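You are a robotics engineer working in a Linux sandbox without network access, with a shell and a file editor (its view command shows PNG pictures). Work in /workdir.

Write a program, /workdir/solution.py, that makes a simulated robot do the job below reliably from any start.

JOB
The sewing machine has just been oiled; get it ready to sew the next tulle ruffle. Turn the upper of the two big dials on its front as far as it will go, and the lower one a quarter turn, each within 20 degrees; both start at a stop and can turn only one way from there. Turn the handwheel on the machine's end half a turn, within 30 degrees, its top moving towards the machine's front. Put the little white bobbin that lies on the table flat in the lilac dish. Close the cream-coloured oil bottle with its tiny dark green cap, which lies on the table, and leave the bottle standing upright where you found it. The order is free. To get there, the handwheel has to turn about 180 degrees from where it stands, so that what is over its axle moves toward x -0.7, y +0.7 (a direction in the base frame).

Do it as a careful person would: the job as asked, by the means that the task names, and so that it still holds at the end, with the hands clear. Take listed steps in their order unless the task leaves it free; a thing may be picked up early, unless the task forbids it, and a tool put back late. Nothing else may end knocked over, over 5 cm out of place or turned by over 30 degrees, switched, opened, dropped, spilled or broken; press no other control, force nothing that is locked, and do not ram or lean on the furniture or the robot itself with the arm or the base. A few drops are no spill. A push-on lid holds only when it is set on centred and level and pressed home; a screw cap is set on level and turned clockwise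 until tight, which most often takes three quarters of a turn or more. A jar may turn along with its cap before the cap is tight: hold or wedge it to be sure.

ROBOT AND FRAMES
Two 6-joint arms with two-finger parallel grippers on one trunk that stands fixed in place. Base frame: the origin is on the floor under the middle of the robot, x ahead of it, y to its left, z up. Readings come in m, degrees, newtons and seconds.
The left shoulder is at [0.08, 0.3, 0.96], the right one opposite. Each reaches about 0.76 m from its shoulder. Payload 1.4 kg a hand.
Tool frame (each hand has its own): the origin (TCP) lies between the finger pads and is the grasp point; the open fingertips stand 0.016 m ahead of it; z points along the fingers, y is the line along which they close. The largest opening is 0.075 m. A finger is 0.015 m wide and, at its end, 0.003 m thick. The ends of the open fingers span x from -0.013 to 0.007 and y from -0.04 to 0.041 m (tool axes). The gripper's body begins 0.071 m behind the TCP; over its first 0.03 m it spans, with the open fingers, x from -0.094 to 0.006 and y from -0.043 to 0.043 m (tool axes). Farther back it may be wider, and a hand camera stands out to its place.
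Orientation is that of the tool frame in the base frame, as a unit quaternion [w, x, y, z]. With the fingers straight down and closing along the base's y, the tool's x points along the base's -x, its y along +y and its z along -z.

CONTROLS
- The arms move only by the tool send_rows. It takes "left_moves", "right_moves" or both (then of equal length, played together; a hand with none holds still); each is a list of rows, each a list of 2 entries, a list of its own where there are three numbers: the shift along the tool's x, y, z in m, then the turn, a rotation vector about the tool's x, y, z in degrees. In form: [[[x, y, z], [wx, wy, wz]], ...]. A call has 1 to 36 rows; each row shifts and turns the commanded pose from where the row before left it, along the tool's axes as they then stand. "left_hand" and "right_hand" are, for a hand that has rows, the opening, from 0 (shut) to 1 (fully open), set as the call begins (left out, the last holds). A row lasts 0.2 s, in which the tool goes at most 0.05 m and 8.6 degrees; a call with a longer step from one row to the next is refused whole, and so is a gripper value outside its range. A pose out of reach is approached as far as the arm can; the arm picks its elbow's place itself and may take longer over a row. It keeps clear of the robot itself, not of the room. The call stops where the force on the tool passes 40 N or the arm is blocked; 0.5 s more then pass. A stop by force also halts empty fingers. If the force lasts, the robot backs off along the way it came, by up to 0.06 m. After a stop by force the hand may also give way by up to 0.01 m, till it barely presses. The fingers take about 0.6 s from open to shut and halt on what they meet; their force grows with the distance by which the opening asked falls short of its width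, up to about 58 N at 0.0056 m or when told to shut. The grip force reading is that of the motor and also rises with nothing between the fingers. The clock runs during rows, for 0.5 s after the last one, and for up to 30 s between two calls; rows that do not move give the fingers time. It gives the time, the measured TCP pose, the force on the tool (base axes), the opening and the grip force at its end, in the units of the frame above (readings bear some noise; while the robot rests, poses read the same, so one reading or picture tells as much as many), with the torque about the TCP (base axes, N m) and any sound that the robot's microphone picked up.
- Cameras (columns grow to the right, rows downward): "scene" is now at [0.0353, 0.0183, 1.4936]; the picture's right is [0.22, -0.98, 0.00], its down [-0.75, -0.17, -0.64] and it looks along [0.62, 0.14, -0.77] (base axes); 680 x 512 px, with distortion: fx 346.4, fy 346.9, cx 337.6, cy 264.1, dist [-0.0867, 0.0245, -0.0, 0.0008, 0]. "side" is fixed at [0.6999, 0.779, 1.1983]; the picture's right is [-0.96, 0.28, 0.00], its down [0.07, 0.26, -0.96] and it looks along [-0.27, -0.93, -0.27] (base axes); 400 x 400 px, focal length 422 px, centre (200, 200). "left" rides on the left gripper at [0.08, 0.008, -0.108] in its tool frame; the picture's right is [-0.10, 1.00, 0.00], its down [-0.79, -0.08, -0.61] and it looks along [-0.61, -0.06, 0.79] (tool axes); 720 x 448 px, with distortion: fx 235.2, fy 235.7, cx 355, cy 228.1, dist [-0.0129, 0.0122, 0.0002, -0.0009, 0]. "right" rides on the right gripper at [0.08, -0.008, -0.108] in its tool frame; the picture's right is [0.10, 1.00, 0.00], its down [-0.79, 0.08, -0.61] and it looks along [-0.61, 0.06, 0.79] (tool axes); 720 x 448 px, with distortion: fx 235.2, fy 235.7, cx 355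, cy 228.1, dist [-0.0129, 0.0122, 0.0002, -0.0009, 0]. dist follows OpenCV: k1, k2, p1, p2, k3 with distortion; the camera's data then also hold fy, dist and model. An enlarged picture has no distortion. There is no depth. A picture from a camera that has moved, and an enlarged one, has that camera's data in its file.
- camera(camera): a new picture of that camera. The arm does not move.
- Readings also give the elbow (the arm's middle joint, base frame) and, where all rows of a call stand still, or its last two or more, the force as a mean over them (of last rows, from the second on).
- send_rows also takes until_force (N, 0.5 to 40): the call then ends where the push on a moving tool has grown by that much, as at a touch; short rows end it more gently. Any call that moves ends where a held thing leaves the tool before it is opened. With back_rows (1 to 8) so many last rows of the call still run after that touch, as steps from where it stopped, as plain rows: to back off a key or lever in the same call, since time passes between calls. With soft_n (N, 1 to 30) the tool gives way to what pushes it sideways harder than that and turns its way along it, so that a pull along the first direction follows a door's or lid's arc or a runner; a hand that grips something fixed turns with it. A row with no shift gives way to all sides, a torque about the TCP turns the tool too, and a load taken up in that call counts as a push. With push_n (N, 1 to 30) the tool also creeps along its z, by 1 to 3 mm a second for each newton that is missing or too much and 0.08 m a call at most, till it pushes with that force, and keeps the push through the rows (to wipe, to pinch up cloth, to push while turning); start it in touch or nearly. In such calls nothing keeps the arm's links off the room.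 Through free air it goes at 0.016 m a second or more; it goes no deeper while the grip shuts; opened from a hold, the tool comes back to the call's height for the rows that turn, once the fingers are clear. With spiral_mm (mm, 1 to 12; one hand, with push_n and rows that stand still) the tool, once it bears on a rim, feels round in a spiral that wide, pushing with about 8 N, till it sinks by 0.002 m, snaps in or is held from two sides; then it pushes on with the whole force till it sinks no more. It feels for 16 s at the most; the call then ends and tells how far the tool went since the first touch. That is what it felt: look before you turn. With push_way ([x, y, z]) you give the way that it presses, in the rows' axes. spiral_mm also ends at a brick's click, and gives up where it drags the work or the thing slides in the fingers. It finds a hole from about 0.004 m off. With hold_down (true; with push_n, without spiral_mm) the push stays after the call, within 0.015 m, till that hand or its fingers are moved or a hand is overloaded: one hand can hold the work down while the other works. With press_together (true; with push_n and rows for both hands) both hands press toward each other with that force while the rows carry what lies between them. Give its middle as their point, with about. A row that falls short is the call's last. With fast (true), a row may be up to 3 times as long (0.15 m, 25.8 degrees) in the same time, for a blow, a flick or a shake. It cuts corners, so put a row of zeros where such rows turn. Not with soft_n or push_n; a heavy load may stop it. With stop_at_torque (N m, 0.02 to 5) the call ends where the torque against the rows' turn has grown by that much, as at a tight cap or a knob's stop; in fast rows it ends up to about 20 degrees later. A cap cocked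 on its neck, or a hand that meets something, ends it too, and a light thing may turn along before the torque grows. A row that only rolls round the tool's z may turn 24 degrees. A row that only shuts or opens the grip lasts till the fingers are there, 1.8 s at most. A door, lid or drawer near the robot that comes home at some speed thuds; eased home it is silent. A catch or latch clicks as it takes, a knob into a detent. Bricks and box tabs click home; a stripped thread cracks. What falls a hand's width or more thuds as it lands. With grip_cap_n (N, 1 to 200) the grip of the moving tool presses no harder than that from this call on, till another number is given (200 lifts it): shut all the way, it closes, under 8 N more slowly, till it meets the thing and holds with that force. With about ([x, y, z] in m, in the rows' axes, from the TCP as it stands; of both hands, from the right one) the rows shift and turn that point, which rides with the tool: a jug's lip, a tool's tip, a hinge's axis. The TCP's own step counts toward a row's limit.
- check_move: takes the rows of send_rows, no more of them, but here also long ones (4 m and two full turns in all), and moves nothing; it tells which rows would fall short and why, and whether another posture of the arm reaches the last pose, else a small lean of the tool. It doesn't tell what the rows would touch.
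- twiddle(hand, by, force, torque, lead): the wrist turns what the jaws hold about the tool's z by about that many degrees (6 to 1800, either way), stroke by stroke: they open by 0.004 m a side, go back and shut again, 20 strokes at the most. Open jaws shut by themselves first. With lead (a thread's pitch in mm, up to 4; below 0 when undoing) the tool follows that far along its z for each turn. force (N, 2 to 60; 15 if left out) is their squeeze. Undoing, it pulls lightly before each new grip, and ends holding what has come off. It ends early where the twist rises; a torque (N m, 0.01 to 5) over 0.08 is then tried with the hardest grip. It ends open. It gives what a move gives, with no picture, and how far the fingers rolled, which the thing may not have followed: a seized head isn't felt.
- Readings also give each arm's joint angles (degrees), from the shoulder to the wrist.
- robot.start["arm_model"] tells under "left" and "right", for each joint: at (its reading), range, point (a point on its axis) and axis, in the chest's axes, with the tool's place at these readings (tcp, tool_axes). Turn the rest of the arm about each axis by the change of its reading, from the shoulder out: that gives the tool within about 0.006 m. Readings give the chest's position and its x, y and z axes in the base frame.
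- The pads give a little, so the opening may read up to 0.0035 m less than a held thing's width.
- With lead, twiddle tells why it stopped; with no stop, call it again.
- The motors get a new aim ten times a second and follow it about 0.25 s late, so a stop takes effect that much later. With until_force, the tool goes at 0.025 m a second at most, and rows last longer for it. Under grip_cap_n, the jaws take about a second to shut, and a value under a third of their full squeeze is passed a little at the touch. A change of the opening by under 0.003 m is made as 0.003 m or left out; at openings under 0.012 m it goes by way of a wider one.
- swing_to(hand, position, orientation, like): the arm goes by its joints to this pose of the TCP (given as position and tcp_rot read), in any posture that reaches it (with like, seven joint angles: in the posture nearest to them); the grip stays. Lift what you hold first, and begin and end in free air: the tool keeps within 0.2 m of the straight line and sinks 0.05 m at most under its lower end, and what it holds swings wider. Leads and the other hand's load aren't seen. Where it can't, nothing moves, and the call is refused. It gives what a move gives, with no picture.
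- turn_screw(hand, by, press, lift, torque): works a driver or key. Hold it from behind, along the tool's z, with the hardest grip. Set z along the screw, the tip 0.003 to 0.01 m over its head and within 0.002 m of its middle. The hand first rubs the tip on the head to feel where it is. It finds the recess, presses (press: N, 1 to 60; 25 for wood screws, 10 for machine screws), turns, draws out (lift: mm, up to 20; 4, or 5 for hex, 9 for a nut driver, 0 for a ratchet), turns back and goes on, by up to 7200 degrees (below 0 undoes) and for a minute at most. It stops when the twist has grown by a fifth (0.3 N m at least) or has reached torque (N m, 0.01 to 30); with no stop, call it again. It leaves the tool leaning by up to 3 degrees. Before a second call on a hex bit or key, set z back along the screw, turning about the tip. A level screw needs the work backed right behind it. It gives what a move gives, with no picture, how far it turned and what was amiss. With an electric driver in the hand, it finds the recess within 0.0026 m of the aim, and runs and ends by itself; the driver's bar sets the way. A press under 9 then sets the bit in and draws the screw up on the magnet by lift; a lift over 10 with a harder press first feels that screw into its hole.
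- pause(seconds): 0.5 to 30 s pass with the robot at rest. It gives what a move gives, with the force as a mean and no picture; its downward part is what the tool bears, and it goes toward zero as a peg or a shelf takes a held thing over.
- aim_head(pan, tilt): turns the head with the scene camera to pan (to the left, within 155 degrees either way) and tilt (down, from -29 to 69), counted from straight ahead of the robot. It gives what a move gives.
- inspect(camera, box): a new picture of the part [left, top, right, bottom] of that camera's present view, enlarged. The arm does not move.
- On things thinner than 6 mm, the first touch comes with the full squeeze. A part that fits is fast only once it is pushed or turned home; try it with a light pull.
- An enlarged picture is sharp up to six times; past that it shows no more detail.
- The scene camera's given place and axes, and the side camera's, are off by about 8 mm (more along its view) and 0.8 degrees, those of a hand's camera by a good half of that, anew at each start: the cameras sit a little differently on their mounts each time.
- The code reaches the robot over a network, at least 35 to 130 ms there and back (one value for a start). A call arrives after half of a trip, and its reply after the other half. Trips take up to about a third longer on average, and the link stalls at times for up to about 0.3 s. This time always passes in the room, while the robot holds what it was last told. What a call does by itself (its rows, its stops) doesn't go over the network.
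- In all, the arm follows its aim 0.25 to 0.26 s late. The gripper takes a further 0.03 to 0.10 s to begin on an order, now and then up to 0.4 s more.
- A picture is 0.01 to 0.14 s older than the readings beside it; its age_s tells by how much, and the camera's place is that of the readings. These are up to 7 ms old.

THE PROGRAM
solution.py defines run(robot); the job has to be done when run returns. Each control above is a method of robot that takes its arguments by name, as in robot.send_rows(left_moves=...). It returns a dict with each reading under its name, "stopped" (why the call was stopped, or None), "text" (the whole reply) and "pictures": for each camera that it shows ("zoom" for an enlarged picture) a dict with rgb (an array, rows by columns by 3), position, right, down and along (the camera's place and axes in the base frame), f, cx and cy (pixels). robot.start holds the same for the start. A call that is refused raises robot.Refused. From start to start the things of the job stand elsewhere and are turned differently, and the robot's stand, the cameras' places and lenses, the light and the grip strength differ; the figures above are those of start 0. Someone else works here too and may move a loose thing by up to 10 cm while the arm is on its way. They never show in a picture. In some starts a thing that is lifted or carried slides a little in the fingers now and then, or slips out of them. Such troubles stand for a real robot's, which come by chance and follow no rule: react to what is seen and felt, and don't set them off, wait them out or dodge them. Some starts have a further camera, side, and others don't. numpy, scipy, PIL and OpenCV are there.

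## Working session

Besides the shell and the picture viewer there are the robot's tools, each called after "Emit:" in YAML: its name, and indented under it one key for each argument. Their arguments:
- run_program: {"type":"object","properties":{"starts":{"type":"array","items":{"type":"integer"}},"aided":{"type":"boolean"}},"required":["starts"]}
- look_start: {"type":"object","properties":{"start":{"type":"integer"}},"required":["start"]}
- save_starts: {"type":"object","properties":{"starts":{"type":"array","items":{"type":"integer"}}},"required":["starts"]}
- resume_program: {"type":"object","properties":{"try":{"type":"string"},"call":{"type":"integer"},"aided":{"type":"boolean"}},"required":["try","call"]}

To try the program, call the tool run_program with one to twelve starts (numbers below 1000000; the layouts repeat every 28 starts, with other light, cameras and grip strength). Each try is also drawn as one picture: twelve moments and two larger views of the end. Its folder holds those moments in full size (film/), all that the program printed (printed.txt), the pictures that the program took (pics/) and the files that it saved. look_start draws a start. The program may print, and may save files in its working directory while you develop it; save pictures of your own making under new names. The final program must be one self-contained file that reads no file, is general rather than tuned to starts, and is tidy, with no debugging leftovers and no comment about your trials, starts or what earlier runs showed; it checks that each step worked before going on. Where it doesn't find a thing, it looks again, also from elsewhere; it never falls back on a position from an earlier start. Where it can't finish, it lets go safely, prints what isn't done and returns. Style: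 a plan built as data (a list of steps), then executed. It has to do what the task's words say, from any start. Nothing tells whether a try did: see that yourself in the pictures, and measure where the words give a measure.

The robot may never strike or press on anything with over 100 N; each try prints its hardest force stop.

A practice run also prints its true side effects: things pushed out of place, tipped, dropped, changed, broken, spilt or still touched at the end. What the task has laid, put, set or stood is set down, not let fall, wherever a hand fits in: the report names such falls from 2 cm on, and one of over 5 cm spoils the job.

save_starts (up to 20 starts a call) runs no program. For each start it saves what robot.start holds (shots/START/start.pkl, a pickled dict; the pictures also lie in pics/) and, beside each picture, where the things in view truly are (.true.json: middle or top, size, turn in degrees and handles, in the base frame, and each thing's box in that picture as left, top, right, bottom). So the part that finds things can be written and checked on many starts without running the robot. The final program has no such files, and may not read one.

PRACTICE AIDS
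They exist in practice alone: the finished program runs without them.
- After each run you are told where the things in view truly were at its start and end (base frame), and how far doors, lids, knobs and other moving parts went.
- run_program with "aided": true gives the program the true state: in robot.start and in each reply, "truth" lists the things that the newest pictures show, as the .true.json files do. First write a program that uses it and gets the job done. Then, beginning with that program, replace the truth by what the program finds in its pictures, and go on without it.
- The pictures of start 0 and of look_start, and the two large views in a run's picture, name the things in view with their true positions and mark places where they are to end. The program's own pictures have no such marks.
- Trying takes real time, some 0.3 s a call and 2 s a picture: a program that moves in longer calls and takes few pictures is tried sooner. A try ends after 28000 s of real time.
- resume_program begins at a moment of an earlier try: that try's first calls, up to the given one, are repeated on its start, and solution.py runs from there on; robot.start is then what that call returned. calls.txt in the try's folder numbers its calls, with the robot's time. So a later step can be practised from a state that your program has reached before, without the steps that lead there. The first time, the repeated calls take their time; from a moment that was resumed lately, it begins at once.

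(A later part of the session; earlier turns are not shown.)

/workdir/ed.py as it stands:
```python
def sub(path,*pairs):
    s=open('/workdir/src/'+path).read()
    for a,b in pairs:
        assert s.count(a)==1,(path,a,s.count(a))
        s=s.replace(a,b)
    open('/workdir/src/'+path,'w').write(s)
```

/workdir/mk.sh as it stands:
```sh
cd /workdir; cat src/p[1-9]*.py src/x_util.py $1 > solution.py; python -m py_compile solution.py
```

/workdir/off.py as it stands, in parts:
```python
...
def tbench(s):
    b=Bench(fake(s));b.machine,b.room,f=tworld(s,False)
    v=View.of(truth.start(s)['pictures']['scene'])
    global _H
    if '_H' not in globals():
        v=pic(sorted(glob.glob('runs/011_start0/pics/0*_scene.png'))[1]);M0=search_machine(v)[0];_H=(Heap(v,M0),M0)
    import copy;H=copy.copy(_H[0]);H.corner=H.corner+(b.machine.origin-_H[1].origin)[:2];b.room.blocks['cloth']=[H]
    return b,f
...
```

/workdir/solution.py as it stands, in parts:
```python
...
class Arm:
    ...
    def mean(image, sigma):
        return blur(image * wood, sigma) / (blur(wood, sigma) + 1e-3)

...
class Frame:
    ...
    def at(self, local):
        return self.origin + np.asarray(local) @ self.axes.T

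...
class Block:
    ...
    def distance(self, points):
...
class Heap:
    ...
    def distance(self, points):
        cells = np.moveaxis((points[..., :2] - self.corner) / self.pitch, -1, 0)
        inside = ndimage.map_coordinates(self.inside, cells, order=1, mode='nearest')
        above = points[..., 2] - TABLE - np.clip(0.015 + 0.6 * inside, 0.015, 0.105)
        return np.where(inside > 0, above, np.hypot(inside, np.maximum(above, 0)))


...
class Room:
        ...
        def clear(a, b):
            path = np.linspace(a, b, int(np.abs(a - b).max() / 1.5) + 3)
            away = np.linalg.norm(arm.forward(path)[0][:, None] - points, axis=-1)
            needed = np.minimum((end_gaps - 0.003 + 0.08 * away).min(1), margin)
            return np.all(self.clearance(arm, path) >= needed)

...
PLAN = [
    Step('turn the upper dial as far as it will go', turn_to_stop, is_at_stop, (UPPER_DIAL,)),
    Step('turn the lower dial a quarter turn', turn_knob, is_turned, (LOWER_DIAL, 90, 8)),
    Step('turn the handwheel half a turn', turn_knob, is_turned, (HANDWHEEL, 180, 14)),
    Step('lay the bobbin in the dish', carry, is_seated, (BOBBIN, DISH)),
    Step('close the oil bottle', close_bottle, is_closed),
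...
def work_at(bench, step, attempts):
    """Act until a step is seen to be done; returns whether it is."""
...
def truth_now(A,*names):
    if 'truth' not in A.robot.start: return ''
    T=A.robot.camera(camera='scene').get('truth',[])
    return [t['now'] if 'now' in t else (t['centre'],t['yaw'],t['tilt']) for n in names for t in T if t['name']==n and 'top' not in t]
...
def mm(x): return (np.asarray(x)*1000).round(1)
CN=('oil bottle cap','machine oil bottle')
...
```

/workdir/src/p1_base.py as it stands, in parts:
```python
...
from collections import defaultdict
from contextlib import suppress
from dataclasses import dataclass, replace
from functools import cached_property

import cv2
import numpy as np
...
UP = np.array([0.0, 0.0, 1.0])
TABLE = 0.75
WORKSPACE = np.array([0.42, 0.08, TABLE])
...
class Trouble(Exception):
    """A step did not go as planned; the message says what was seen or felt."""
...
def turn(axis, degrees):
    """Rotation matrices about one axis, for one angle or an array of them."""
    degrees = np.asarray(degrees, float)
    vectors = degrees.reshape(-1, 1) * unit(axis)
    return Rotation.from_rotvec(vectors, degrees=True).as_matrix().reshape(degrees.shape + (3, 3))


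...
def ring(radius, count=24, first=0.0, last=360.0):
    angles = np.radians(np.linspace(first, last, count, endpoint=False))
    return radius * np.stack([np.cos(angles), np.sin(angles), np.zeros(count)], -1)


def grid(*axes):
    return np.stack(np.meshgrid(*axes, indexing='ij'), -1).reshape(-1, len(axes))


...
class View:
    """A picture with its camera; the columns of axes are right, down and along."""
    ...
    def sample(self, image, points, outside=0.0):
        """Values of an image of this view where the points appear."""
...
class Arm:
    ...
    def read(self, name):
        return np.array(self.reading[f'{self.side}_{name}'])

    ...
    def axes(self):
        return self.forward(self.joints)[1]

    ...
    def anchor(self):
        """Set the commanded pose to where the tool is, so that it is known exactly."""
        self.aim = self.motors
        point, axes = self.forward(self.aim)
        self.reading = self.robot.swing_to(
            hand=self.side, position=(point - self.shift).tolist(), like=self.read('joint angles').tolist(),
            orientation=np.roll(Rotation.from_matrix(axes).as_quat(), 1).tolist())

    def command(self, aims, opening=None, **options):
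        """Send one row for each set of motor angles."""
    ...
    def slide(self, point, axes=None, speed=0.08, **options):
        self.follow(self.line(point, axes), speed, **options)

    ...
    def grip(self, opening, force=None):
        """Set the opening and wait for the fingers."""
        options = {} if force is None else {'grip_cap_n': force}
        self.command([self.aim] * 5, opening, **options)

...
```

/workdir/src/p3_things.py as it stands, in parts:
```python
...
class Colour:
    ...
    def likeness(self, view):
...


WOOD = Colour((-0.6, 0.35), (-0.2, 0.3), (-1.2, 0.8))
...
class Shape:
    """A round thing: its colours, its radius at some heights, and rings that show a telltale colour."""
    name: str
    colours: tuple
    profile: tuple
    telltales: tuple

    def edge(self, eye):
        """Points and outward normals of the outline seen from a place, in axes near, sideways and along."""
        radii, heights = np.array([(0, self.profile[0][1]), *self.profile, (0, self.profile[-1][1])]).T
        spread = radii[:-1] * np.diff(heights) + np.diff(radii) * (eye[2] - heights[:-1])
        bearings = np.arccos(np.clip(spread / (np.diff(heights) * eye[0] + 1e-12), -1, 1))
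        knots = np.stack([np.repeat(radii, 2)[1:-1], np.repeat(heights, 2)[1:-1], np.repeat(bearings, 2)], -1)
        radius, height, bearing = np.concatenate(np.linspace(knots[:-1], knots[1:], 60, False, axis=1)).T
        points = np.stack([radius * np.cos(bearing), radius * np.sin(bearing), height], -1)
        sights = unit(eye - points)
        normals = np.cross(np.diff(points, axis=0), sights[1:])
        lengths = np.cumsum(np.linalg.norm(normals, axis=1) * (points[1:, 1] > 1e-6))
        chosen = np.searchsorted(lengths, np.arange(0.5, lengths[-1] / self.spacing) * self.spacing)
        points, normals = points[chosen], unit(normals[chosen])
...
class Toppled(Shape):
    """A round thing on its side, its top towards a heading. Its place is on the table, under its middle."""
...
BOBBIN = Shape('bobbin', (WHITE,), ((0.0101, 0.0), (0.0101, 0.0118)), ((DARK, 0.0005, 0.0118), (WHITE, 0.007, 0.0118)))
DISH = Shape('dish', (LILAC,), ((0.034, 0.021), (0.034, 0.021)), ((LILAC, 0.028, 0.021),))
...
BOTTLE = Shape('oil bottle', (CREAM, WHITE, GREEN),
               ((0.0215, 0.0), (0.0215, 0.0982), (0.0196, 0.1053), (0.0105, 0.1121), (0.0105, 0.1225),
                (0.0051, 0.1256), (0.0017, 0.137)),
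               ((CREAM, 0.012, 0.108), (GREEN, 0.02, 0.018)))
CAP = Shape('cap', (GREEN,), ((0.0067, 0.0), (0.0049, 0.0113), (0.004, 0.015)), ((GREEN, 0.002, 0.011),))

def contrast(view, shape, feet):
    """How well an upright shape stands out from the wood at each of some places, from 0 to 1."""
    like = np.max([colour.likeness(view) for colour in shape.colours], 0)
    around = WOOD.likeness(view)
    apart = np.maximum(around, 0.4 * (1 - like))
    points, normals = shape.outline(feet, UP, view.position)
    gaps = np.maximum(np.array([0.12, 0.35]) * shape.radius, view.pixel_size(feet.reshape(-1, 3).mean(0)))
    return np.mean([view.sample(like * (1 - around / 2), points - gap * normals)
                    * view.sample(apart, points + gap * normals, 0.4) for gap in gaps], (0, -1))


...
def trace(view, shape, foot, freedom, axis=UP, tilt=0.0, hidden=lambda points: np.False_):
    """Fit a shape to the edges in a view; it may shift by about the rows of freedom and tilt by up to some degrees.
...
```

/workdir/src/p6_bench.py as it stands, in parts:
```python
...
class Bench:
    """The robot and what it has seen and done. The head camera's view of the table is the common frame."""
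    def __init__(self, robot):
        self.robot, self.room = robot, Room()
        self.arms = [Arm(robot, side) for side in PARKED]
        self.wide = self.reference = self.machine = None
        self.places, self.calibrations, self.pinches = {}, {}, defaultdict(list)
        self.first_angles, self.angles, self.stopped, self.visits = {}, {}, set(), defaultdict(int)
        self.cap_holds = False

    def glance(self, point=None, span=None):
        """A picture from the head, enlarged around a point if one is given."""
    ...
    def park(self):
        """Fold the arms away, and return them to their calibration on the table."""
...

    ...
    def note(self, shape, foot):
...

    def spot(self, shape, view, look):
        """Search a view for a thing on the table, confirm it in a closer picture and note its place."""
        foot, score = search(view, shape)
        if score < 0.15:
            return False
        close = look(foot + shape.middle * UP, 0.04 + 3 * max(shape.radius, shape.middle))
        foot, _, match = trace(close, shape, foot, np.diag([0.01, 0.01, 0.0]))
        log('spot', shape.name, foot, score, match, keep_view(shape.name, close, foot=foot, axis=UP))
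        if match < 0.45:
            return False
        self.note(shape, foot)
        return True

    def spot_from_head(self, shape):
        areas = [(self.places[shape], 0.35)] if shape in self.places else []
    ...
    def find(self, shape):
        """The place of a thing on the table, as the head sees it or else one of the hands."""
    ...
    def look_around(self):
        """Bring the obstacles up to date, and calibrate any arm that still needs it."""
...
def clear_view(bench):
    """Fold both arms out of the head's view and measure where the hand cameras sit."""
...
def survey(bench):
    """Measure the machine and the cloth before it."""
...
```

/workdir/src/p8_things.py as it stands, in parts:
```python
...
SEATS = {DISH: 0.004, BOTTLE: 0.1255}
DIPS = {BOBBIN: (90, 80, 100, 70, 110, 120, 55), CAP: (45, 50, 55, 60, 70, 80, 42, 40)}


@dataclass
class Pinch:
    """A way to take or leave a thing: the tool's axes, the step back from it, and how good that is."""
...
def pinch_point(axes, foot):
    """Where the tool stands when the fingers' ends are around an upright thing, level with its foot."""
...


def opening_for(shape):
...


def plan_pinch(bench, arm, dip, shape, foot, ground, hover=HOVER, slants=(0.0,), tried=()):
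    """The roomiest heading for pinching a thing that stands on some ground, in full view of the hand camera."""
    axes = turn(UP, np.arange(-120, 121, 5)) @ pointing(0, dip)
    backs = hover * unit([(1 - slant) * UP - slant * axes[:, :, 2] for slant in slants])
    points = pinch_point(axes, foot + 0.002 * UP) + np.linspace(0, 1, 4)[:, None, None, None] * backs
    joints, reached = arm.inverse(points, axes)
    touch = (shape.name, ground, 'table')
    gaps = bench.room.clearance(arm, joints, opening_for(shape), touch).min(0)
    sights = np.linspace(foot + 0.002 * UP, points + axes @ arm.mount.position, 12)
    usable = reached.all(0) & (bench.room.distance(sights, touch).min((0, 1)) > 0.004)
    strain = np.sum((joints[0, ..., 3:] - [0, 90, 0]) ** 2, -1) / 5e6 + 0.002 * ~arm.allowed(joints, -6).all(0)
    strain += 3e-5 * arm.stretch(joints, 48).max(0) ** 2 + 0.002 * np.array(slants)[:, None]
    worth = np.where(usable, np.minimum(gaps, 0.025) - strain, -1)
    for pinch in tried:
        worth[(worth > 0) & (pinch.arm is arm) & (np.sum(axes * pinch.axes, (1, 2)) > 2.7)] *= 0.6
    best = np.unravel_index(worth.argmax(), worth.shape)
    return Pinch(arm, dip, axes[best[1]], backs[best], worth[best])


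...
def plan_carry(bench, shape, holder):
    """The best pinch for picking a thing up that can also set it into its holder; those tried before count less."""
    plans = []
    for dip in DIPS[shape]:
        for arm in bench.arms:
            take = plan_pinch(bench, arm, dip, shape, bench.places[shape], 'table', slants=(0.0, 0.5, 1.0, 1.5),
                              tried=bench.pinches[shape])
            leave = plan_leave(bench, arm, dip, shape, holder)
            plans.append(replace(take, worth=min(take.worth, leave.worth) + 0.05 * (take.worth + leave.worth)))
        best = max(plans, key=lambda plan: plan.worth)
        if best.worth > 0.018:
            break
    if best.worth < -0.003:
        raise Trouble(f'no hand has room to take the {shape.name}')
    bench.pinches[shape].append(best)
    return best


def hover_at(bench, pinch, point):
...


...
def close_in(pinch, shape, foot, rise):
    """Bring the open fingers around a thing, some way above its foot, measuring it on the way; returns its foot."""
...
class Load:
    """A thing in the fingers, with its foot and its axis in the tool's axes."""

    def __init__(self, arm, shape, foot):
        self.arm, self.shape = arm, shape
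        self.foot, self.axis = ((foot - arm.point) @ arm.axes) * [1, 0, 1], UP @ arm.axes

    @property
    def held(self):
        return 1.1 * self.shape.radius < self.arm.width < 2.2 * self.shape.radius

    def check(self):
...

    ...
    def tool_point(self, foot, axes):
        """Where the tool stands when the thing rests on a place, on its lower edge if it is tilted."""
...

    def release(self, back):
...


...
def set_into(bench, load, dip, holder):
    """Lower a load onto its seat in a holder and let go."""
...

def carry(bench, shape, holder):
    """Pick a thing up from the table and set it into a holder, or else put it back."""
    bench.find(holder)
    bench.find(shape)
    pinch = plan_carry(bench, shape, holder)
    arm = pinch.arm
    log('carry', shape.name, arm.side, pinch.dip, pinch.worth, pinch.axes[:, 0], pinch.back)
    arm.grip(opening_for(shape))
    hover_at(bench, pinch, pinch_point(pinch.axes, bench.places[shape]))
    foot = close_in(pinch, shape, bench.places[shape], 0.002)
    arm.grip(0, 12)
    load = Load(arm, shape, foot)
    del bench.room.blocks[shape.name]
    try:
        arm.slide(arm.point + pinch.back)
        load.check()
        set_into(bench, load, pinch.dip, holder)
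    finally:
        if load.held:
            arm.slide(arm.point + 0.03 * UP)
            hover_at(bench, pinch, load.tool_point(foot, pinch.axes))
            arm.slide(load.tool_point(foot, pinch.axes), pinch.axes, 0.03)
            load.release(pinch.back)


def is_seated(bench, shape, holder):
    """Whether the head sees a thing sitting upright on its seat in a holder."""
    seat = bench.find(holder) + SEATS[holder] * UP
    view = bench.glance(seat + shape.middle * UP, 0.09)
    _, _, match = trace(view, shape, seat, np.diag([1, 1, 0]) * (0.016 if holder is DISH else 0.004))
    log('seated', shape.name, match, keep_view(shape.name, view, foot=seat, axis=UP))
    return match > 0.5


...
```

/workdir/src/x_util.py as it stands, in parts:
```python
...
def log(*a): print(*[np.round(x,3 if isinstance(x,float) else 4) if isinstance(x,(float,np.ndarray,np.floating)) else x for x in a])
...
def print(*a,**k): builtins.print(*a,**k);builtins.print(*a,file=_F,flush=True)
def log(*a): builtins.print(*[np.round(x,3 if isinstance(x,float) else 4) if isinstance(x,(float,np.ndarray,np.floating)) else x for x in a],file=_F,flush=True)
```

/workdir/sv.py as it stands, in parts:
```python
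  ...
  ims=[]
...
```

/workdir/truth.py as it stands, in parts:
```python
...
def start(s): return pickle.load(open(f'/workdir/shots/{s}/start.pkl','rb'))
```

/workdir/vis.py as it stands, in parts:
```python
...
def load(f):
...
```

View /tmp/m.png

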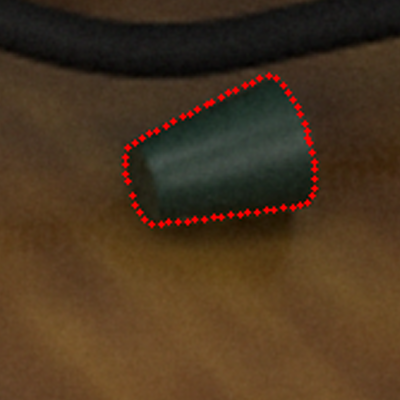

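```bash
cd /workdir && python - <<'E'
from ed import sub
sub('p6_bench.py',
("self.places, self.calibrations, self.pinches = {}, {}, defaultdict(list)","self.places, self.poses, self.calibrations, self.pinches = {}, {}, {}, defaultdict(list)"),
("""        foot, _, match = trace(close, shape, foot, np.diag([0.01, 0.01, 0.0]))
""","""        fits = {pose: trace(close, pose, foot, np.diag([0.01, 0.01, 0.0])) for pose in poses(shape)}
        pose = max(fits, key=lambda pose: fits[pose][2] + 0.03 * (pose is shape))
        foot, _, match = fits[pose]
"""),
("log('spot', shape.name, foot, score, match, keep_view","log('spot', shape.name, foot, score, match, fits[shape][2], getattr(pose, 'heading', None), keep_view"),
("""        self.note(shape, foot)
        return True
""","""        self.note(shape, foot)
        self.poses[shape] = pose
        return True
"""),
("confirm it in a closer picture and note its place.","confirm it in a closer picture and note its place and pose."))
sub('p3_things.py',('''

def contrast(''','''

def poses(shape):
    """The ways a thing may be found on the table: the small ones can have slipped from the fingers and toppled."""
    headings = range(0, 360, 10) if shape in (BOBBIN, CAP) else ()
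    return [shape] + [Toppled(**vars(shape), heading=heading) for heading in headings]


def contrast('''))
E
sed -n '1,75p;178,205p' src/p8_things.py | head -5; cat > t64.py <<'E'
exec(open('/workdir/off.py').read())
for S in BOBBIN,CAP:
  res=[]
  for d in sorted(glob.glob('runs/0[234]*')):
    try: lines=open(d+'/log.txt').read().split('\n')
    except OSError: continue
    for l in lines:
        if l.startswith('spot '+S.name):
            k=l.split()[-1]
            try: dd=list(pickle.load(open(f'{d}/{k}.pkl','rb')).values())[0]
            except OSError: continue
            v=View(**dd['view']);ms=[trace(v,P,dd['foot'],np.diag([.01,.01,0]))[2] for P in poses(S)]
            res.append((round(float(ms[0]),2),round(float(max(ms[1:])),2),d[5:],k))
  print(S.name,len(res),sorted(res,key=lambda r:r[0]-r[1])[:8])
E
python t64.py
cat > t65.py <<'E'
exec(open('/workdir/off.py').read())
for s in (0,14):
  b,f=tbench(s)
  for A in b.arms:
    for dip in (45,125):
      print(s,A.side,dip)
      for x in np.arange(.55,.19,-.05):
        print('  %.2f'%x,' '.join('%3d'%max(-9,1000*plan_pinch(b,A,dip,CAP,np.array([x,y,.75]),'table').worth) for y in np.arange(.4,-.21,-.05)))
E
python t65.py
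```

```text
# ---------------------------------------------------------------- carrying small things

HOVER = 0.07
bobbin 133 [(0.26, 0.52, '032_start111', '171_bobbin'), (0.29, 0.52, '032_start111', '70_bobbin'), (0.3, 0.52, '032_start111', '44_bobbin'), (0.3, 0.52, '032_start111', '96_bobbin'), (0.31, 0.52, '032_start111', '145_bobbin'), (0.32, 0.52, '032_start111', '18_bobbin'), (0.19, 0.38, '032_start111', '19_bobbin'), (0.23, 0.42, '033_start139', '16_bobbin')]
cap 56 [(0.19, 0.37, '028_start97', '31_cap'), (0.26, 0.38, '028_start97', '29_cap'), (0.26, 0.36, '028_start97', '28_cap'), (0.33, 0.37, '028_start97', '32_cap'), (0.32, 0.34, '028_start97', '30_cap'), (0.63, 0.64, '037_start165', '34_cap'), (0.6, 0.6, '036_start164', '35_cap'), (0.6, 0.6, '037_start164', '47_cap')]
0 left 45
  0.55   2  -9  -9  -9  13  19  19   8  14  19   8  -9  -9
  0.50  19   4   2  19  19  19  19  19  19  19   2  -9  -9
  0.45  19  19  19  19  19  19   9   0  19  19  19   4  18
  0.40  19  19  19  19  19  19  -9  -9  16  19  19  19  19
  0.35  19  19  19  19  19  19  16  12  19  19  19  19  19
  0.30  18  18  18  18  18  19  19  19  19  19  19  19  19
  0.25  18  17  17  17  18  18  18  19  19  19  19  19  19
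  0.20  -2  -9  -9  -9  -2   1   2   2   3   3   3   3   3
0 left 125
  0.55  -9  -9  -9  -9   5   5  -4  -6  -9  -9  -9  -9  -9
  0.50   5  -1  -9   5   5   3   5   5   5   4  -2  -9  -9
  0.45   6   6   6   6   5   5   5   0   5   5   4  -9  -9
  0.40   6   6   6   6   6   6  -9  -9  -8   5   5   4  -9
  0.35   6   6   6   6   6   6   0   3   3   3   5   4  -9
  0.30   6   6   6   6   6   6   6   6   4   3   5   5   4
  0.25   6   7   7   7   6   6   6   6   5   6   5   5   5
  0.20   7   7   7   7   7   6   6   6   6   6   5   5   5
0 right 45
  0.55  -9  -9  -9  -9  -9  12  18   6  14  20   2  -4  15
  0.50  -9  -9  -9  -9  -8  20  20  20  20  20  -7  -9  18
  0.45  -9  -9  -9  -9  20  20   2   5  20  20  18  12  20
  0.40  -9  -9  -9  20  20  19  -9  -9  20  20  20  20  20
  0.35  -9  -9  12  20  20  20  13  13  20  20  20  20  20
  0.30  -9  -9  20  20  20  20  20  20  20  20  20  19  19
  0.25  -9  -9  20  20  20  20  20  20  20  20  19  19  18
  0.20  -9  -9   2   3   3   3   3   3   3   2   2   1  -2
0 right 125
  0.55  -9  -9  -9  -9  -9  -9  -9  -9  -9  -9  -9   4   5
  0.50  -9  -9  -9  -9  -9  -9   1   4  -9  -9   0  -9   5
  0.45  -9  -9  -9  -9  -9  -6   1   5  -9  -9   5   2   6
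  0.40  -9  -9  -9  -9  -9  -9  -9  -9  -7  -7   6   6   6
  0.35  -9  -9  -9  -9  -9  -9  -9  -7   5   6   6   6   6
  0.30  -9  -9  -9  -2   2  -9   2   5   6   6   6   6   6
  0.25  -9  -9  -9   2   5   5   5   6   6   6   6   6   6
  0.20  -9  -9  -9   4   5   5   5   6   6   6   6   6   7
14 left 45
  0.55  -9  -9  -3   0  -9  -9  -9   3  -9  -9  -9  -9  -9
  0.50  -9  -9  -3  -8  -9  -9  -9   4  -9  -9  -9  19  12
  0.45  -9  -9  19  13  -9  -9  -9  -9  -9  -9  -1  19  19
  0.40  -9  17  19  19  19  19   6  -9   3  19  19  19  20
  0.35  17   7  14  19  19  19  19   8  18  19  19  19  20
  0.30  14  -9  -9  18  17  17  19  19  19  19  19  19  19
  0.25  11  -6   2  17   6  17  19  19  19  19  19  19  19
  0.20  -2  -9  -9  -9  -2   1   2   2   3   3   3   3   3
14 left 125
  0.55  -9  -9  -9  -9  -9  -9  -9  -9  -9  -9  -9  -9  -9
  0.50  -9  -9  -9  -9  -9  -9  -9  -9  -9  -9  -9  -9  -9
  0.45  -9  -9  -8  -7  -9  -9  -9  -9  -9  -9  -9  -9  -9
  0.40  -9   6   6   5   5  -1  -7  -9  -9  -9  -9  -9  -9
  0.35   6   6   6   6   6   6   5   3   3  -9  -9  -9  -3
  0.30   6  -9  -9   6   6   6   6   6   4  -9  -9  -2   4
  0.25   6  -7   3   6   6   6   6   6   0  -9   5   5   5
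  0.20   7   7   7   7   7   6   6   6   6   6   5   5   5
14 right 45
  0.55  -9  -9  -9  -9  -9  -9  -8  -8  -9  -9  11  18  18
  0.50  -9  -9  -9  -9  -9  -9  -9  -2  -9  -9   7  18  18
  0.45  -9  -9  -9  -9  -9  -9  -9  -9  -9  -9  16  18  18
  0.40  -9  -9  -9  18  15  18  -9  -9   9  18  18  18  18
  0.35  -9  -9   8  18  18  18  13   8  18  18  18  18  18
  0.30  -9  -9  -9  18  18  18  18  18  18  18  18  17  17
  0.25  -9  -9   6  18  18  18  18  18  18  18  17  17  16
  0.20  -9  -9   2   3   3   3   3   3   3   2   2   1  -2
14 right 125
  0.55  -9  -9  -9  -9  -9  -9  -9  -9  -9  -9   5   5   5
  0.50  -9  -9  -9  -9  -9  -9  -9  -9  -9  -9   5   5   5
  0.45  -9  -9  -9  -9  -9  -9  -9  -9  -9  -9   5   5   6
  0.40  -9  -9  -9  -9  -9  -9  -9  -9  -6   5   6   6   6
  0.35  -9  -9  -9  -9  -9  -9  -9  -9   3   6   6   6   6
  0.30  -9  -9  -9  -3  -9  -9  -9   1   5   6   6   6   6
  0.25  -9  -9  -9   2   5  -9  -9   5   5   6   6   6   6
  0.20  -9  -9  -9   4   5   5   5   5   6   6   6   6   7
```

```bash
cd /workdir && python sv.py 6 260 032_start111:18,19 033_start139:16 037_start165:34 036_start164:35 037_start164:47; grep "^spot cap" runs/037_start165/log.txt runs/03[67]_start164/log.txt | cut -c1-120
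```

```text
runs/037_start165/log.txt:spot cap [ 0.6544 -0.0801  0.75  ] 0.749 0.635 34_cap
runs/036_start164/log.txt:spot cap [ 0.678  -0.0809  0.75  ] 0.773 0.603 35_cap
runs/037_start164/log.txt:spot cap [ 0.6781 -0.0809  0.75  ] 0.748 0.6 47_cap
```

View /tmp/m.png

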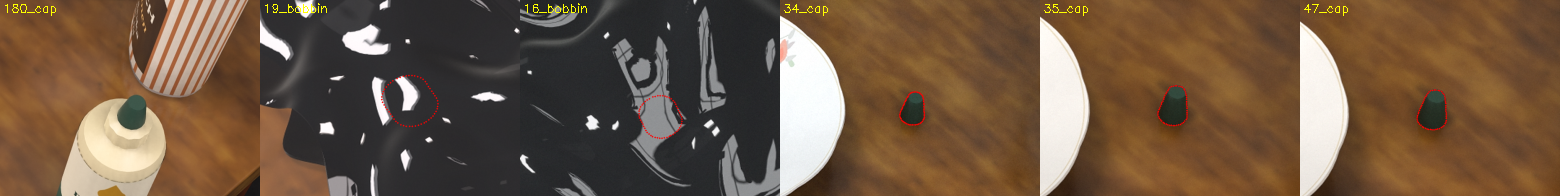

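```bash
cd /workdir && python - <<'E'
from ed import sub
sub('p3_things.py',('''

def poses(shape):
    """The ways a thing may be found on the table: the small ones can have slipped from the fingers and toppled."""
    headings = range(0, 360, 10) if shape in (BOBBIN, CAP) else ()
    return [shape] + [Toppled(**vars(shape), heading=heading) for heading in headings]


def contrast(''','''

def contrast('''),
('''    telltales: tuple

''','''    telltales: tuple
    axis = UP

    def foot(self, place):
        return place

'''))
sub('p6_bench.py',
("""        fits = {pose: trace(close, pose, foot, np.diag([0.01, 0.01, 0.0])) for pose in poses(shape)}
        pose = max(fits, key=lambda pose: fits[pose][2] + 0.03 * (pose is shape))
        foot, _, match = fits[pose]
""","""        poses = [shape] + [Toppled(**vars(shape), heading=h) for h in range(0, 360, 10) if self.pinches[shape]]
        fits = {pose: trace(close, pose, foot, np.diag([0.01, 0.01, 0.0])) for pose in poses}
        pose = max(fits, key=lambda pose: fits[pose][2] + 0.03 * (pose is shape))
        foot, _, match = fits[pose]
"""),
('''"""Search a view for a thing on the table, confirm it in a closer picture and note its place and pose."""''',
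'''"""Search a view for a thing, confirm it in a closer picture and note its pose; once handled, it may lie."""'''),
("if match < 0.45:","if match < 0.45 or pose is not shape and contrast(close, pose, foot) < 0.3:"),
("match, fits[shape][2], getattr","match, fits[shape][2], contrast(close, pose, foot), getattr"))
s=open('src/p8_things.py').read()
a=s.index('def carry(');b=s.index('def is_seated(')
s=s[:a]+'''def set_down(bench, load, pinch, place):
    """Lower a load till it touches the table, and let go."""
    arm = load.arm
    hover_at(bench, pinch, load.tool_point(place, pinch.axes))
    arm.slide(load.tool_point(place + 0.01 * UP, pinch.axes), pinch.axes, 0.03)
    log(' over', mm(arm.point - load.tool_point(place, pinch.axes)), truth_now(arm, *CN))
    arm.command([arm.aim] * 10, push_n=3, push_way=(-UP @ arm.axes).tolist())
    log(' touch', mm(arm.point - load.tool_point(place, pinch.axes)), arm.read('wrist_force'), truth_now(arm, *CN))
    arm.anchor()
    load.release(pinch.back)
    log(' left', truth_now(arm, *CN))


@contextmanager
def picked_up(bench, pinch, shape):
    """Lift a thing from the table as a load; it is put back unless it has been let go by the end."""
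    arm = pinch.arm
    log('carry', shape.name, arm.side, pinch.dip, pinch.worth, pinch.axes[:, 0], pinch.back)
    arm.grip(opening_for(shape))
    hover_at(bench, pinch, pinch_point(pinch.axes, bench.places[shape]))
    place = close_in(pinch, bench.poses[shape], bench.places[shape], 0.002)
    arm.grip(0, 12)
    load = Load(arm, bench.poses[shape], place)
    log(' gripped', mm(load.foot), arm.width)
    del bench.room.blocks[shape.name]
    try:
        arm.slide(arm.point + pinch.back)
        load.check()
        yield load
    finally:
        if load.held:
            arm.slide(arm.point + 0.03 * UP)
            set_down(bench, load, pinch, place)


def plan_righting(bench, shape):
    """The pinches for taking a toppled thing and for leaving it on bare wood, and the place for that.

    A change of dip between both turns it nearly upright. Where no hand can do that, it is laid down handier first.
    """
    lying, view = bench.poses[shape], bench.glance(WORKSPACE, 0.6)
    places = grid(np.arange(0.26, 0.5, 0.04), np.arange(-0.2, 0.45, 0.04), [TABLE])
    wood = view.sample(WOOD.likeness(view), places[:, None] + ring(0.05)).mean(1)
    room = np.minimum(bench.room.distance(places, ('table', shape.name)), 0.12) * (wood > 0.9)
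    places = places[np.argsort(-room)[:min(np.sum(room > 0.03), 25)]]
    for (facing, dip, later_dip), arm in product(RIGHTINGS, bench.arms):
        take = plan_pinch(bench, arm, dip, shape, bench.places[shape], 'table', slants=SLANTS,
                          headings=lying.heading + facing + np.array([0, -10, 10]))
        for place in places if take.worth > 0.003 else ():
            leave = plan_pinch(bench, arm, later_dip, shape, place, 'table')
            if leave.worth > 0.003:
                log('righting', lying.heading, facing, dip, later_dip, place, take.worth, leave.worth)
                return take, leave, place
    raise Trouble(f'no hand has room to take the toppled {shape.name}')


def find_upright(bench, shape):
    """Find a thing on the table, and stand it up if it has toppled."""
    for _ in range(4):
        bench.find(shape)
        if bench.poses[shape] is shape:
            return
        take, leave, place = plan_righting(bench, shape)
        with picked_up(bench, take, shape) as load:
            set_down(bench, load, leave, place)
        bench.note(shape, place)
        bench.park()
    raise Trouble(f'the {shape.name} does not stand up')


def carry(bench, shape, holder):
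    """Pick a thing up from the table and set it into a holder."""
    bench.find(holder)
    find_upright(bench, shape)
    pinch = plan_carry(bench, shape, holder)
    with picked_up(bench, pinch, shape) as load:
        set_into(bench, load, pinch.dip, holder)


'''+s[b:]
open('src/p8_things.py','w').write(s)
sub('p8_things.py',
("CAP: (45, 50, 55, 60, 70, 80, 42, 40)}\n","""CAP: (45, 50, 55, 60, 70, 80, 42, 40)}
SLANTS = (0.0, 0.5, 1.0, 1.5)
RIGHTINGS = [(180, 45, 125), (0, 125, 45), (180, 55, 125), (0, 115, 42), (180, 42, 115)] + [
    (facing + half, dip, dip) for facing in (0, 90) for dip in (90, 65, 50, 42) for half in (0, 180)]
"""),
("slants=(0.0,), tried=()):","slants=(0.0,), tried=(), headings=range(-120, 121, 5)):"),
("turn(UP, np.arange(-120, 121, 5)) @","turn(UP, headings) @"),
("slants=(0.0, 0.5, 1.0, 1.5),","slants=SLANTS,"),
("""    def __init__(self, arm, shape, foot):
        self.arm, self.shape = arm, shape
        self.foot, self.axis = ((foot - arm.point) @ arm.axes) * [1, 0, 1], UP @ arm.axes
""","""    def __init__(self, arm, shape, place):
        self.arm, self.shape = arm, shape
        self.foot, self.axis = ((shape.foot(place) - arm.point) @ arm.axes) * [1, 0, 1], shape.axis @ arm.axes
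"""),
("self.arm.width < 2.2 * self.shape.radius","self.arm.width < opening_for(self.shape) - 0.008"))
sub('p1_base.py',("from contextlib import suppress","from contextlib import contextmanager, suppress"),
("from functools import cached_property\n","from functools import cached_property\nfrom itertools import product\n"))
E
cat > exp3.py <<'E'

TRIALS = {}
def topple(b, shape, side, dip, place, heading, later):
    """test only: lay the upright thing on its side"""
    b.find(shape)
    pinch = plan_carry(b, shape, BOTTLE if shape is CAP else DISH)
    with picked_up(b, pinch, shape) as load:
        leave = plan_pinch(b, pinch.arm, later, shape, place, 'table', headings=heading + np.arange(-30, 31, 10))
        log('TOPPLE', leave.worth, leave.axes[:, 0])
        set_down(b, load, leave, place)
    b.park()

def run(robot):
    b = Bench(robot)
    clear_view(b); survey(b); b.look_around(); b.park()
    b.find(BOTTLE)
    place = b.machine.at([0.33, 0.16, TABLE])
    places = grid(np.arange(0.26, 0.5, 0.04), np.arange(-0.1, 0.3, 0.04), [TABLE])
    view = b.glance(WORKSPACE, 0.6)
    b.find(BOBBIN); b.find(CAP)
    arm = plan_carry(b, CAP, BOTTLE).arm
    wood = view.sample(WOOD.likeness(view), places[:, None] + ring(0.04)).mean(1)
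    places = places[(wood > 0.9) & (b.room.distance(places, ('table',)) > 0.05)]
    rng = np.random.default_rng(int(abs(robot.start['left_position'][0]) * 1e4))
    for _ in range(200):
        place, heading = places[rng.integers(len(places))], rng.uniform(-100, 100)
        if plan_pinch(b, arm, 125, CAP, place, 'table', headings=[heading]).worth > 0.003: break
    b.pinches[CAP].clear()
    topple(b, CAP, None, None, place, heading, 125)
    print(work_at(b, PLAN[4], 3))
E
sh mk.sh exp3.py; grep -n "def plan_pinch" -A2 solution.py
```

```text
1453:def plan_pinch(bench, arm, dip, shape, foot, ground, hover=HOVER, slants=(0.0,), tried=(), headings=range(-120, 121, 5)):
1454-    """The roomiest heading for pinching a thing that stands on some ground, in full view of the hand camera."""
1455-    axes = turn(UP, headings) @ pointing(0, dip)
```

Emit:
run_program:
  starts: [14,20]
  aided: true

```text
start 14: the program ran to its end; ended at 282 s after 188 calls; force stops 0; side effects: none; picture: runs/044_start14/film.png
truly, at the start (base frame, m): stitch length dial middle [0.631, 0.244, 0.971], turned to 0.0 degrees (shut 0.0, open 180.0); stitch pattern dial middle [0.628, 0.243, 0.873], turned to 0.0 degrees (shut 0.0, open 180.0); handwheel middle [0.628, 0.13, 0.964], turned to 0.0 degrees (shut 0.0, open 360.0); wound bobbin middle [0.214, 0.16, 0.756], turned -63.0 degrees; lilac dish top [0.286, 0.334, 0.754], turned -16.0 degrees; machine oil bottle middle [0.391, 0.059, 0.818], turned 109.0 degrees; lilac dish middle [0.286, 0.334, 0.761], turned -16.0 degrees; flowered saucer middle [0.498, 0.17, 0.764], turned -135.0 degrees; sewing pin middle [0.5, 0.154, 0.757], turned 5.0 degrees; sewing pin middle [0.496, 0.143, 0.757], turned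 176.0 degrees; power switch middle [0.604, 0.169, 0.861], turned to 14.0 degrees (shut -14.0, open 14.0); gathered tulle ruffle middle [0.54, 0.479, 0.78], its own corners [[0.445, 0.45, 0.751], [0.574, 0.569, 0.786], [0.581, 0.576, 0.812], [0.464, 0.469, 0.816]], 44% lying open; starch spray bottle middle [0.486, -0.03, 0.865], turned 173.0 degrees; bobbin winder middle [0.64, 0.191, 1.029], slid to 0.0 (shut 0.0, open 0.008); oil bottle cap middle [0.523, 0.057, 0.757], turned -135.0 degrees; starch spray trigger middle [0.489, -0.009, 0.94], turned to -0.0 degrees (shut 0.0, open 22.0)
truly, at the end (base frame, m): stitch length dial middle [0.631, 0.244, 0.971], turned to 0.0 degrees (shut 0.0, open 180.0); stitch pattern dial middle [0.628, 0.243, 0.873], turned to 0.0 degrees (shut 0.0, open 180.0); handwheel middle [0.628, 0.13, 0.964], turned to 0.0 degrees (shut 0.0, open 360.0); wound bobbin middle [0.214, 0.16, 0.756], turned -63.0 degrees; lilac dish top [0.286, 0.334, 0.754], turned -16.0 degrees; machine oil bottle middle [0.387, 0.059, 0.818], turned 109.0 degrees; tulle roll middle [0.474, -0.601, 1.22], turned -135.0 degrees; tulle roll middle [0.417, -0.7, 1.22], turned -135.0 degrees; starch spray trigger middle [0.489, -0.009, 0.94], turned to -0.0 degrees (shut 0.0, open 22.0); gathered tulle ruffle middle [0.54, 0.479, 0.78], its own corners [[0.445, 0.45, 0.751], [0.574, 0.569, 0.786], [0.581, 0.576, 0.812], [0.464, 0.469, 0.816]], 44% lying open; lilac dish middle [0.286, 0.334, 0.761], turned -16.0 degrees; starch spray bottle middle [0.486, -0.03, 0.865], turned 173.0 degrees; starch spray trigger middle [0.569, -0.006, 0.94], turned to -0.0 degrees (shut 0.0, open 22.0); starch spray bottle middle [0.568, -0.028, 0.865], turned 177.0 degrees
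truly, parts that move: stitch length dial turns from 0 (shut) to 180 (open) degrees: 0 at the start, 0 to 0 on the way, 0 at the end; stitch pattern dial turns from 0 (shut) to 180 (open) degrees: 0 at the start, 0 to 0 on the way, 0 at the end; handwheel turns from 0 (shut) to 360 (open) degrees: 0 at the start, 0 to 0 on the way, 0 at the end; power switch turns from -14 (shut) to 14 (open) degrees: 14 at the start, 14 to 14 on the way, 14 at the end; bobbin winder slides from 0 (shut) to 8 (open) mm: 0 at the start, 0 to 0 on the way, 0 at the end; starch spray trigger turns from 0 (shut) to 22 (open) degrees: -0 at the start, -0 to -0 on the way, -0 at the end; winder shaft turns from 0 (shut) to 360 (open) degrees: -0 at the start, -0 to -0 on the way, -0 at the end; starch spray trigger turns from 0 (shut) to 22 (open) degrees: -0 at the start, -0 to -0 on the way, -0 at the end
True

start 20: the program crashed; ended at 92 s after 54 calls; force stops 0; side effects: oil bottle/cap tipped; oil bottle/cap is still touched; oil bottle/cap does not stay where it was left; picture: runs/044_start20/film.png
truly, at the start (base frame, m): stitch length dial middle [0.772, 0.103, 0.971], turned to 0.0 degrees (shut 0.0, open 180.0); stitch pattern dial middle [0.77, 0.101, 0.873], turned to 0.0 degrees (shut 0.0, open 180.0); handwheel middle [0.769, -0.012, 0.964], turned to 0.0 degrees (shut 0.0, open 360.0); wound bobbin middle [0.378, 0.107, 0.756], turned -14.0 degrees; lilac dish top [0.465, 0.077, 0.754], turned 121.0 degrees; machine oil bottle middle [0.402, 0.001, 0.818], turned -67.0 degrees; starch spray bottle middle [0.627, -0.172, 0.865], turned 173.0 degrees; lilac dish middle [0.465, 0.077, 0.761], turned 121.0 degrees; starch spray trigger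 middle [0.63, -0.15, 0.94], turned to -0.0 degrees (shut 0.0, open 22.0); gathered tulle ruffle middle [0.681, 0.338, 0.78], its own corners [[0.586, 0.308, 0.751], [0.715, 0.427, 0.786], [0.722, 0.435, 0.812], [0.605, 0.328, 0.816]], 44% lying open; starch spray bottle middle [0.709, -0.169, 0.865], turned 177.0 degrees; sewing machine plug middle [0.272, 0.06, 0.668], turned -45.0 degrees; starch spray trigger middle [0.71, -0.148, 0.94], turned to -0.0 degrees (shut 0.0, open 22.0); oil bottle cap middle [0.665, -0.085, 0.757], turned -135.0 degrees; flowered saucer middle [0.639, 0.029, 0.764], turned -135.0 degrees; power switch middle [0.746, 0.027, 0.861], turned to 14.0 degrees (shut -14.0, open 14.0)
truly, at the end (base frame, m): stitch length dial middle [0.772, 0.103, 0.971], turned to 0.0 degrees (shut 0.0, open 180.0); stitch pattern dial middle [0.77, 0.101, 0.873], turned to 0.0 degrees (shut 0.0, open 180.0); handwheel middle [0.769, -0.012, 0.964], turned to 0.0 degrees (shut 0.0, open 360.0); wound bobbin middle [0.378, 0.107, 0.756], turned -14.0 degrees; lilac dish top [0.465, 0.077, 0.754], turned 121.0 degrees; machine oil bottle middle [0.402, 0.001, 0.818], turned -67.0 degrees; oil bottle cap middle [0.375, 0.124, 0.823], turned -122.0 degrees; lilac dish middle [0.465, 0.077, 0.761], turned 121.0 degrees; sewing machine plug middle [0.272, 0.06, 0.668], turned -45.0 degrees; flowered saucer middle [0.639, 0.029, 0.764], turned -135.0 degrees; gathered tulle ruffle middle [0.681, 0.338, 0.78], its own corners [[0.586, 0.308, 0.751], [0.715, 0.427, 0.786], [0.722, 0.435, 0.812], [0.605, 0.328, 0.816]], 44% lying open; power switch middle [0.746, 0.027, 0.861], turned to 14.0 degrees (shut -14.0, open 14.0); starch spray trigger middle [0.63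, -0.15, 0.94], turned to -0.0 degrees (shut 0.0, open 22.0); starch spray bottle middle [0.627, -0.172, 0.865], turned 173.0 degrees; sewing machine cord middle [0.581, -0.059, 0.52]; starch spray trigger middle [0.71, -0.148, 0.94], turned to -0.0 degrees (shut 0.0, open 22.0)
truly, parts that move: stitch length dial turns from 0 (shut) to 180 (open) degrees: 0 at the start, 0 to 0 on the way, 0 at the end; stitch pattern dial turns from 0 (shut) to 180 (open) degrees: 0 at the start, 0 to 0 on the way, 0 at the end; handwheel turns from 0 (shut) to 360 (open) degrees: 0 at the start, 0 to 0 on the way, 0 at the end; starch spray trigger turns from 0 (shut) to 22 (open) degrees: -0 at the start, -0 to -0 on the way, -0 at the end; starch spray trigger turns from 0 (shut) to 22 (open) degrees: -0 at the start, -0 to -0 on the way, -0 at the end; power switch turns from -14 (shut) to 14 (open) degrees: 14 at the start, 14 to 14 on the way, 14 at the end; starch spray trigger turns from 0 (shut) to 22 (open) degrees: -0 at the start, -0 to -0 on the way, -0 at the end; bobbin winder slides from 0 (shut) to 8 (open) mm: 0 at the start, 0 to 0 on the way, 0 at the end
Traceback (most recent call last):
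  File "solution.py", line 1629, in picked_up
    yield load
  File "solution.py", line 1829, in topple
    set_down(b, load, leave, place)
    ~~~~~~~~^^^^^^^^^^^^^^^^^^^^^^^
  File "solution.py", line 1605, in set_down
    arm.slide(load.tool_point(place + 0.01 * UP, pinch.axes), pinch.axes, 0.03)
    ~~~~~~~~~^^^^^^^^^^^^^^^^^^^^^^^^^^^^^^^^^^^^^^^^^^^^^^^^^^^^^^^^^^^^^^^^^^
  File "solution.py", line 377, in slide
    self.follow(self.line(point, axes), speed, **options)
                ~~~~~~~~~^^^^^^^^^^^^^
  File "solution.py", line 374, in line
    return self.trail(start + share * (point - start), rotation_matrix(share * twist) @ facing)
           ~~~~~~~~~~^^^^^^^^^^^^^^^^^^^^^^^^^^^^^^^^^^^^^^^^^^^^^^^^^^^^^^^^^^^^^^^^^^^^^^^^^^
  File "solution.py", line 364, in trail
    raise Trouble(f'the {self.side} arm cannot reach {np.round(point, 3)}')
<run_path>.Trouble: the right arm cannot reach [0.381 0.122 0.81 ]

During handling of the above exception, another exception occurred:

Traceback (most recent call last):
  File "solution.py", line 1848, in run
    topple(b, CAP, None, None, place, heading, 125)
    ~~~~~~^^^^^^^^^^^^^^^^^^^^^^^^^^^^^^^^^^^^^^^^^
  File "solution.py", line 1826, in topple
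    with picked_up(b, pinch, shape) as load:
         ~~~~~~~~~^^^^^^^^^^^^^^^^^
  File "solution.py", line 1632, in picked_up
    arm.slide(arm.point + 0.03 * UP)
    ~~~~~~~~~^^^^^^^^^^^^^^^^^^^^^^^
  File "solution.py", line 377, in slide
    self.follow(self.line(point, axes), speed, **options)
                ~~~~~~~~~^^^^^^^^^^^^^
  File "solution.py", line 374, in line
    return self.trail(start + share * (point - start), rotation_matrix(share * twist) @ facing)
           ~~~~~~~~~~^^^^^^^^^^^^^^^^^^^^^^^^^^^^^^^^^^^^^^^^^^^^^^^^^^^^^^^^^^^^^^^^^^^^^^^^^^
  File "solution.py", line 364, in trail
    raise Trouble(f'the {self.side} arm cannot reach {np.round(point, 3)}')
<run_path>.Trouble: the right arm cannot reach [0.378 0.113 0.827]
```

```bash
cd /workdir && for r in 044_start14 044_start20; do echo == $r; sed -n '/^carry cap/,$p' runs/$r/log.txt | grep -v "^ push\|^spot [osd]\|^machine" | cut -c1-170; done
```

```text
== 044_start14
carry cap left 55 0.013 [-0.671   0.4698 -0.5736] [-0.0329  0.023   0.0573]
  fit cap [ 4.1 -0.1 -0.7] 0.813 07_cap
  fit cap [0.5 0.9 1. ] 0.754 08_cap
 low [-0.3 -0.7  2. ]
 settled [-0.2 -0.1  0.5] [-4.4  2.1  2.4]
  fit cap [ 0.8  1.3 -0.1] 0.726 09_cap
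 gripped [ 9.1  0.  16. ] 0.011
TOPPLE 0.007 [-0.5116 -0.6398  0.5736]
 over [-1.2  0.3 10.9] [([0.347, 0.218, 0.765], -42.0, 70), ([0.391, 0.059, 0.818], 109.0, 0)]
 touch [-1.2 -0.1  7. ] [-3.2 -0.1  5.9] [([0.347, 0.218, 0.761], -42.0, 71), ([0.391, 0.059, 0.818], 109.0, 0)]
 left [([0.35, 0.215, 0.755], -34.0, 98), ([0.391, 0.059, 0.818], 109.0, 0)]
seated cap 0.37 11_cap
spot cap [0.3501 0.2236 0.75  ] 0.62 0.635 0.215 0.8601 60 13_cap
righting 60 0 125 45 [0.34 0.2  0.75] 0.007 0.019
carry cap left 125 0.007 [-0.5265 -0.6275  0.5736] [0.   0.   0.07]
  fit cap [-5.4 -4.4  5.3] 0.668 14_cap
  fit cap [ 0.2  0.9 -0.2] 0.661 15_cap
 low [ 1.5 -0.2  0.7]
 settled [-1.3  0.  -0.5] [-1.9 -0.3  2.7]
  fit cap [0.4 1.7 0.4] 0.659 16_cap
 gripped [ 5.8 -0.  15.5] 0.012
 over [-2.4  1.5  9.9] [([0.343, 0.194, 0.77], -38.0, 21), ([0.391, 0.059, 0.818], 109.0, 0)]
 touch [-2.1  2.2 -1.3] [-2.9  1.2  7.2] [([0.343, 0.193, 0.759], -38.0, 17), ([0.391, 0.059, 0.818], 109.0, 0)]
 left [([0.341, 0.191, 0.757], -37.0, 0), ([0.391, 0.059, 0.818], 109.0, 0)]
spot cap [0.3409 0.1999 0.75  ] 0.774 0.782 0.782 0.8398 None 17_cap
carry cap left 45 0.021 [-0.6124 -0.3536 -0.7071] [0.   0.   0.07]
  fit cap [-3.8  1.3 -0.3] 0.745 18_cap
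  fit cap [ 0.  -0.1  0.3] 0.718 19_cap
 low [-2.9  0.8 -0.7]
 settled [ 0.4 -0.4  0.5] [-1.8  0.4  0. ]
  fit cap [1.  0.9 0.4] 0.65 20_cap
 gripped [ 9.4  0.  16.9] 0.011
  fit oil bottle [3.7 1.9 0.7] 0.784 21_oil_bottle
 held [ 9.4  0.  16.9] [ 8.3 -0.2 17.2] 0.011 0.534 22_cap
  fit oil bottle [ 0.3 -0.1 -0.4] 0.75 23_oil_bottle
 held [ 8.3 -0.2 17.2] [ 8.4 -0.1 17.4] 0.011 0.559 24_cap
  fit oil bottle [-2.6  1.4  0. ] 0.776 25_oil_bottle
 down [ 2.6 -2.1  0.3] [-1.1  0.4  3.3] [([0.391, 0.06, 0.884], -102.0, 2), ([0.39, 0.06, 0.819], 109.0, 0)]
press left 90 0.024 [-0.0872  0.9962 -0.    ]
  fit cap [3.  1.4 3.1] 0.849 26_cap
  fit cap [ 1.4  1.8 -0. ] 0.816 27_cap
 low [ 0.2 -0.4  1.5]
 settled [-0.2 -0.1 -0.5] [-1.8  0.7 -1.3]
  fit cap [-0.2 -0.2  0.4] 0.815 28_cap
  fit oil bottle [ 1.2  0.3 -0. ] 0.704 29_oil_bottle
 lift [-0.4  0.4 -1.7] [0.3935 0.0711 0.7534] [([0.392, 0.06, 0.884], -108.0, 2), ([0.39, 0.06, 0.819], 109.0, 2)]
  fit oil bottle [ 1.9 -0.8  6.1] 0.717 30_oil_bottle
 lift [ 0.2 -0.6  9.4] [0.3942 0.07   0.7641] [([0.392, 0.059, 0.894], -108.0, 2), ([0.39, 0.059, 0.83], 109.0, 2)]
seated cap 0.794 32_cap
True
== 044_start20
carry cap right 42 0.01 [-0.6691  0.     -0.7431] [-0.0638 -0.      0.0288]
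  fit cap [ 5.1 -3.  -5.7] 0.709 07_cap
  fit cap [0.9 0.2 1.2] 0.663 08_cap
 low [-0.2  0.8  2.1]
 settled [ 0.3 -1.  -0.8] [-1.8 -2.5  1.6]
  fit cap [-0.6  2.8  0.2] 0.575 09_cap
 gripped [ 8.5  0.  14.6] 0.012
TOPPLE -1.0 [-0.8187  0.0266  0.5736]
```

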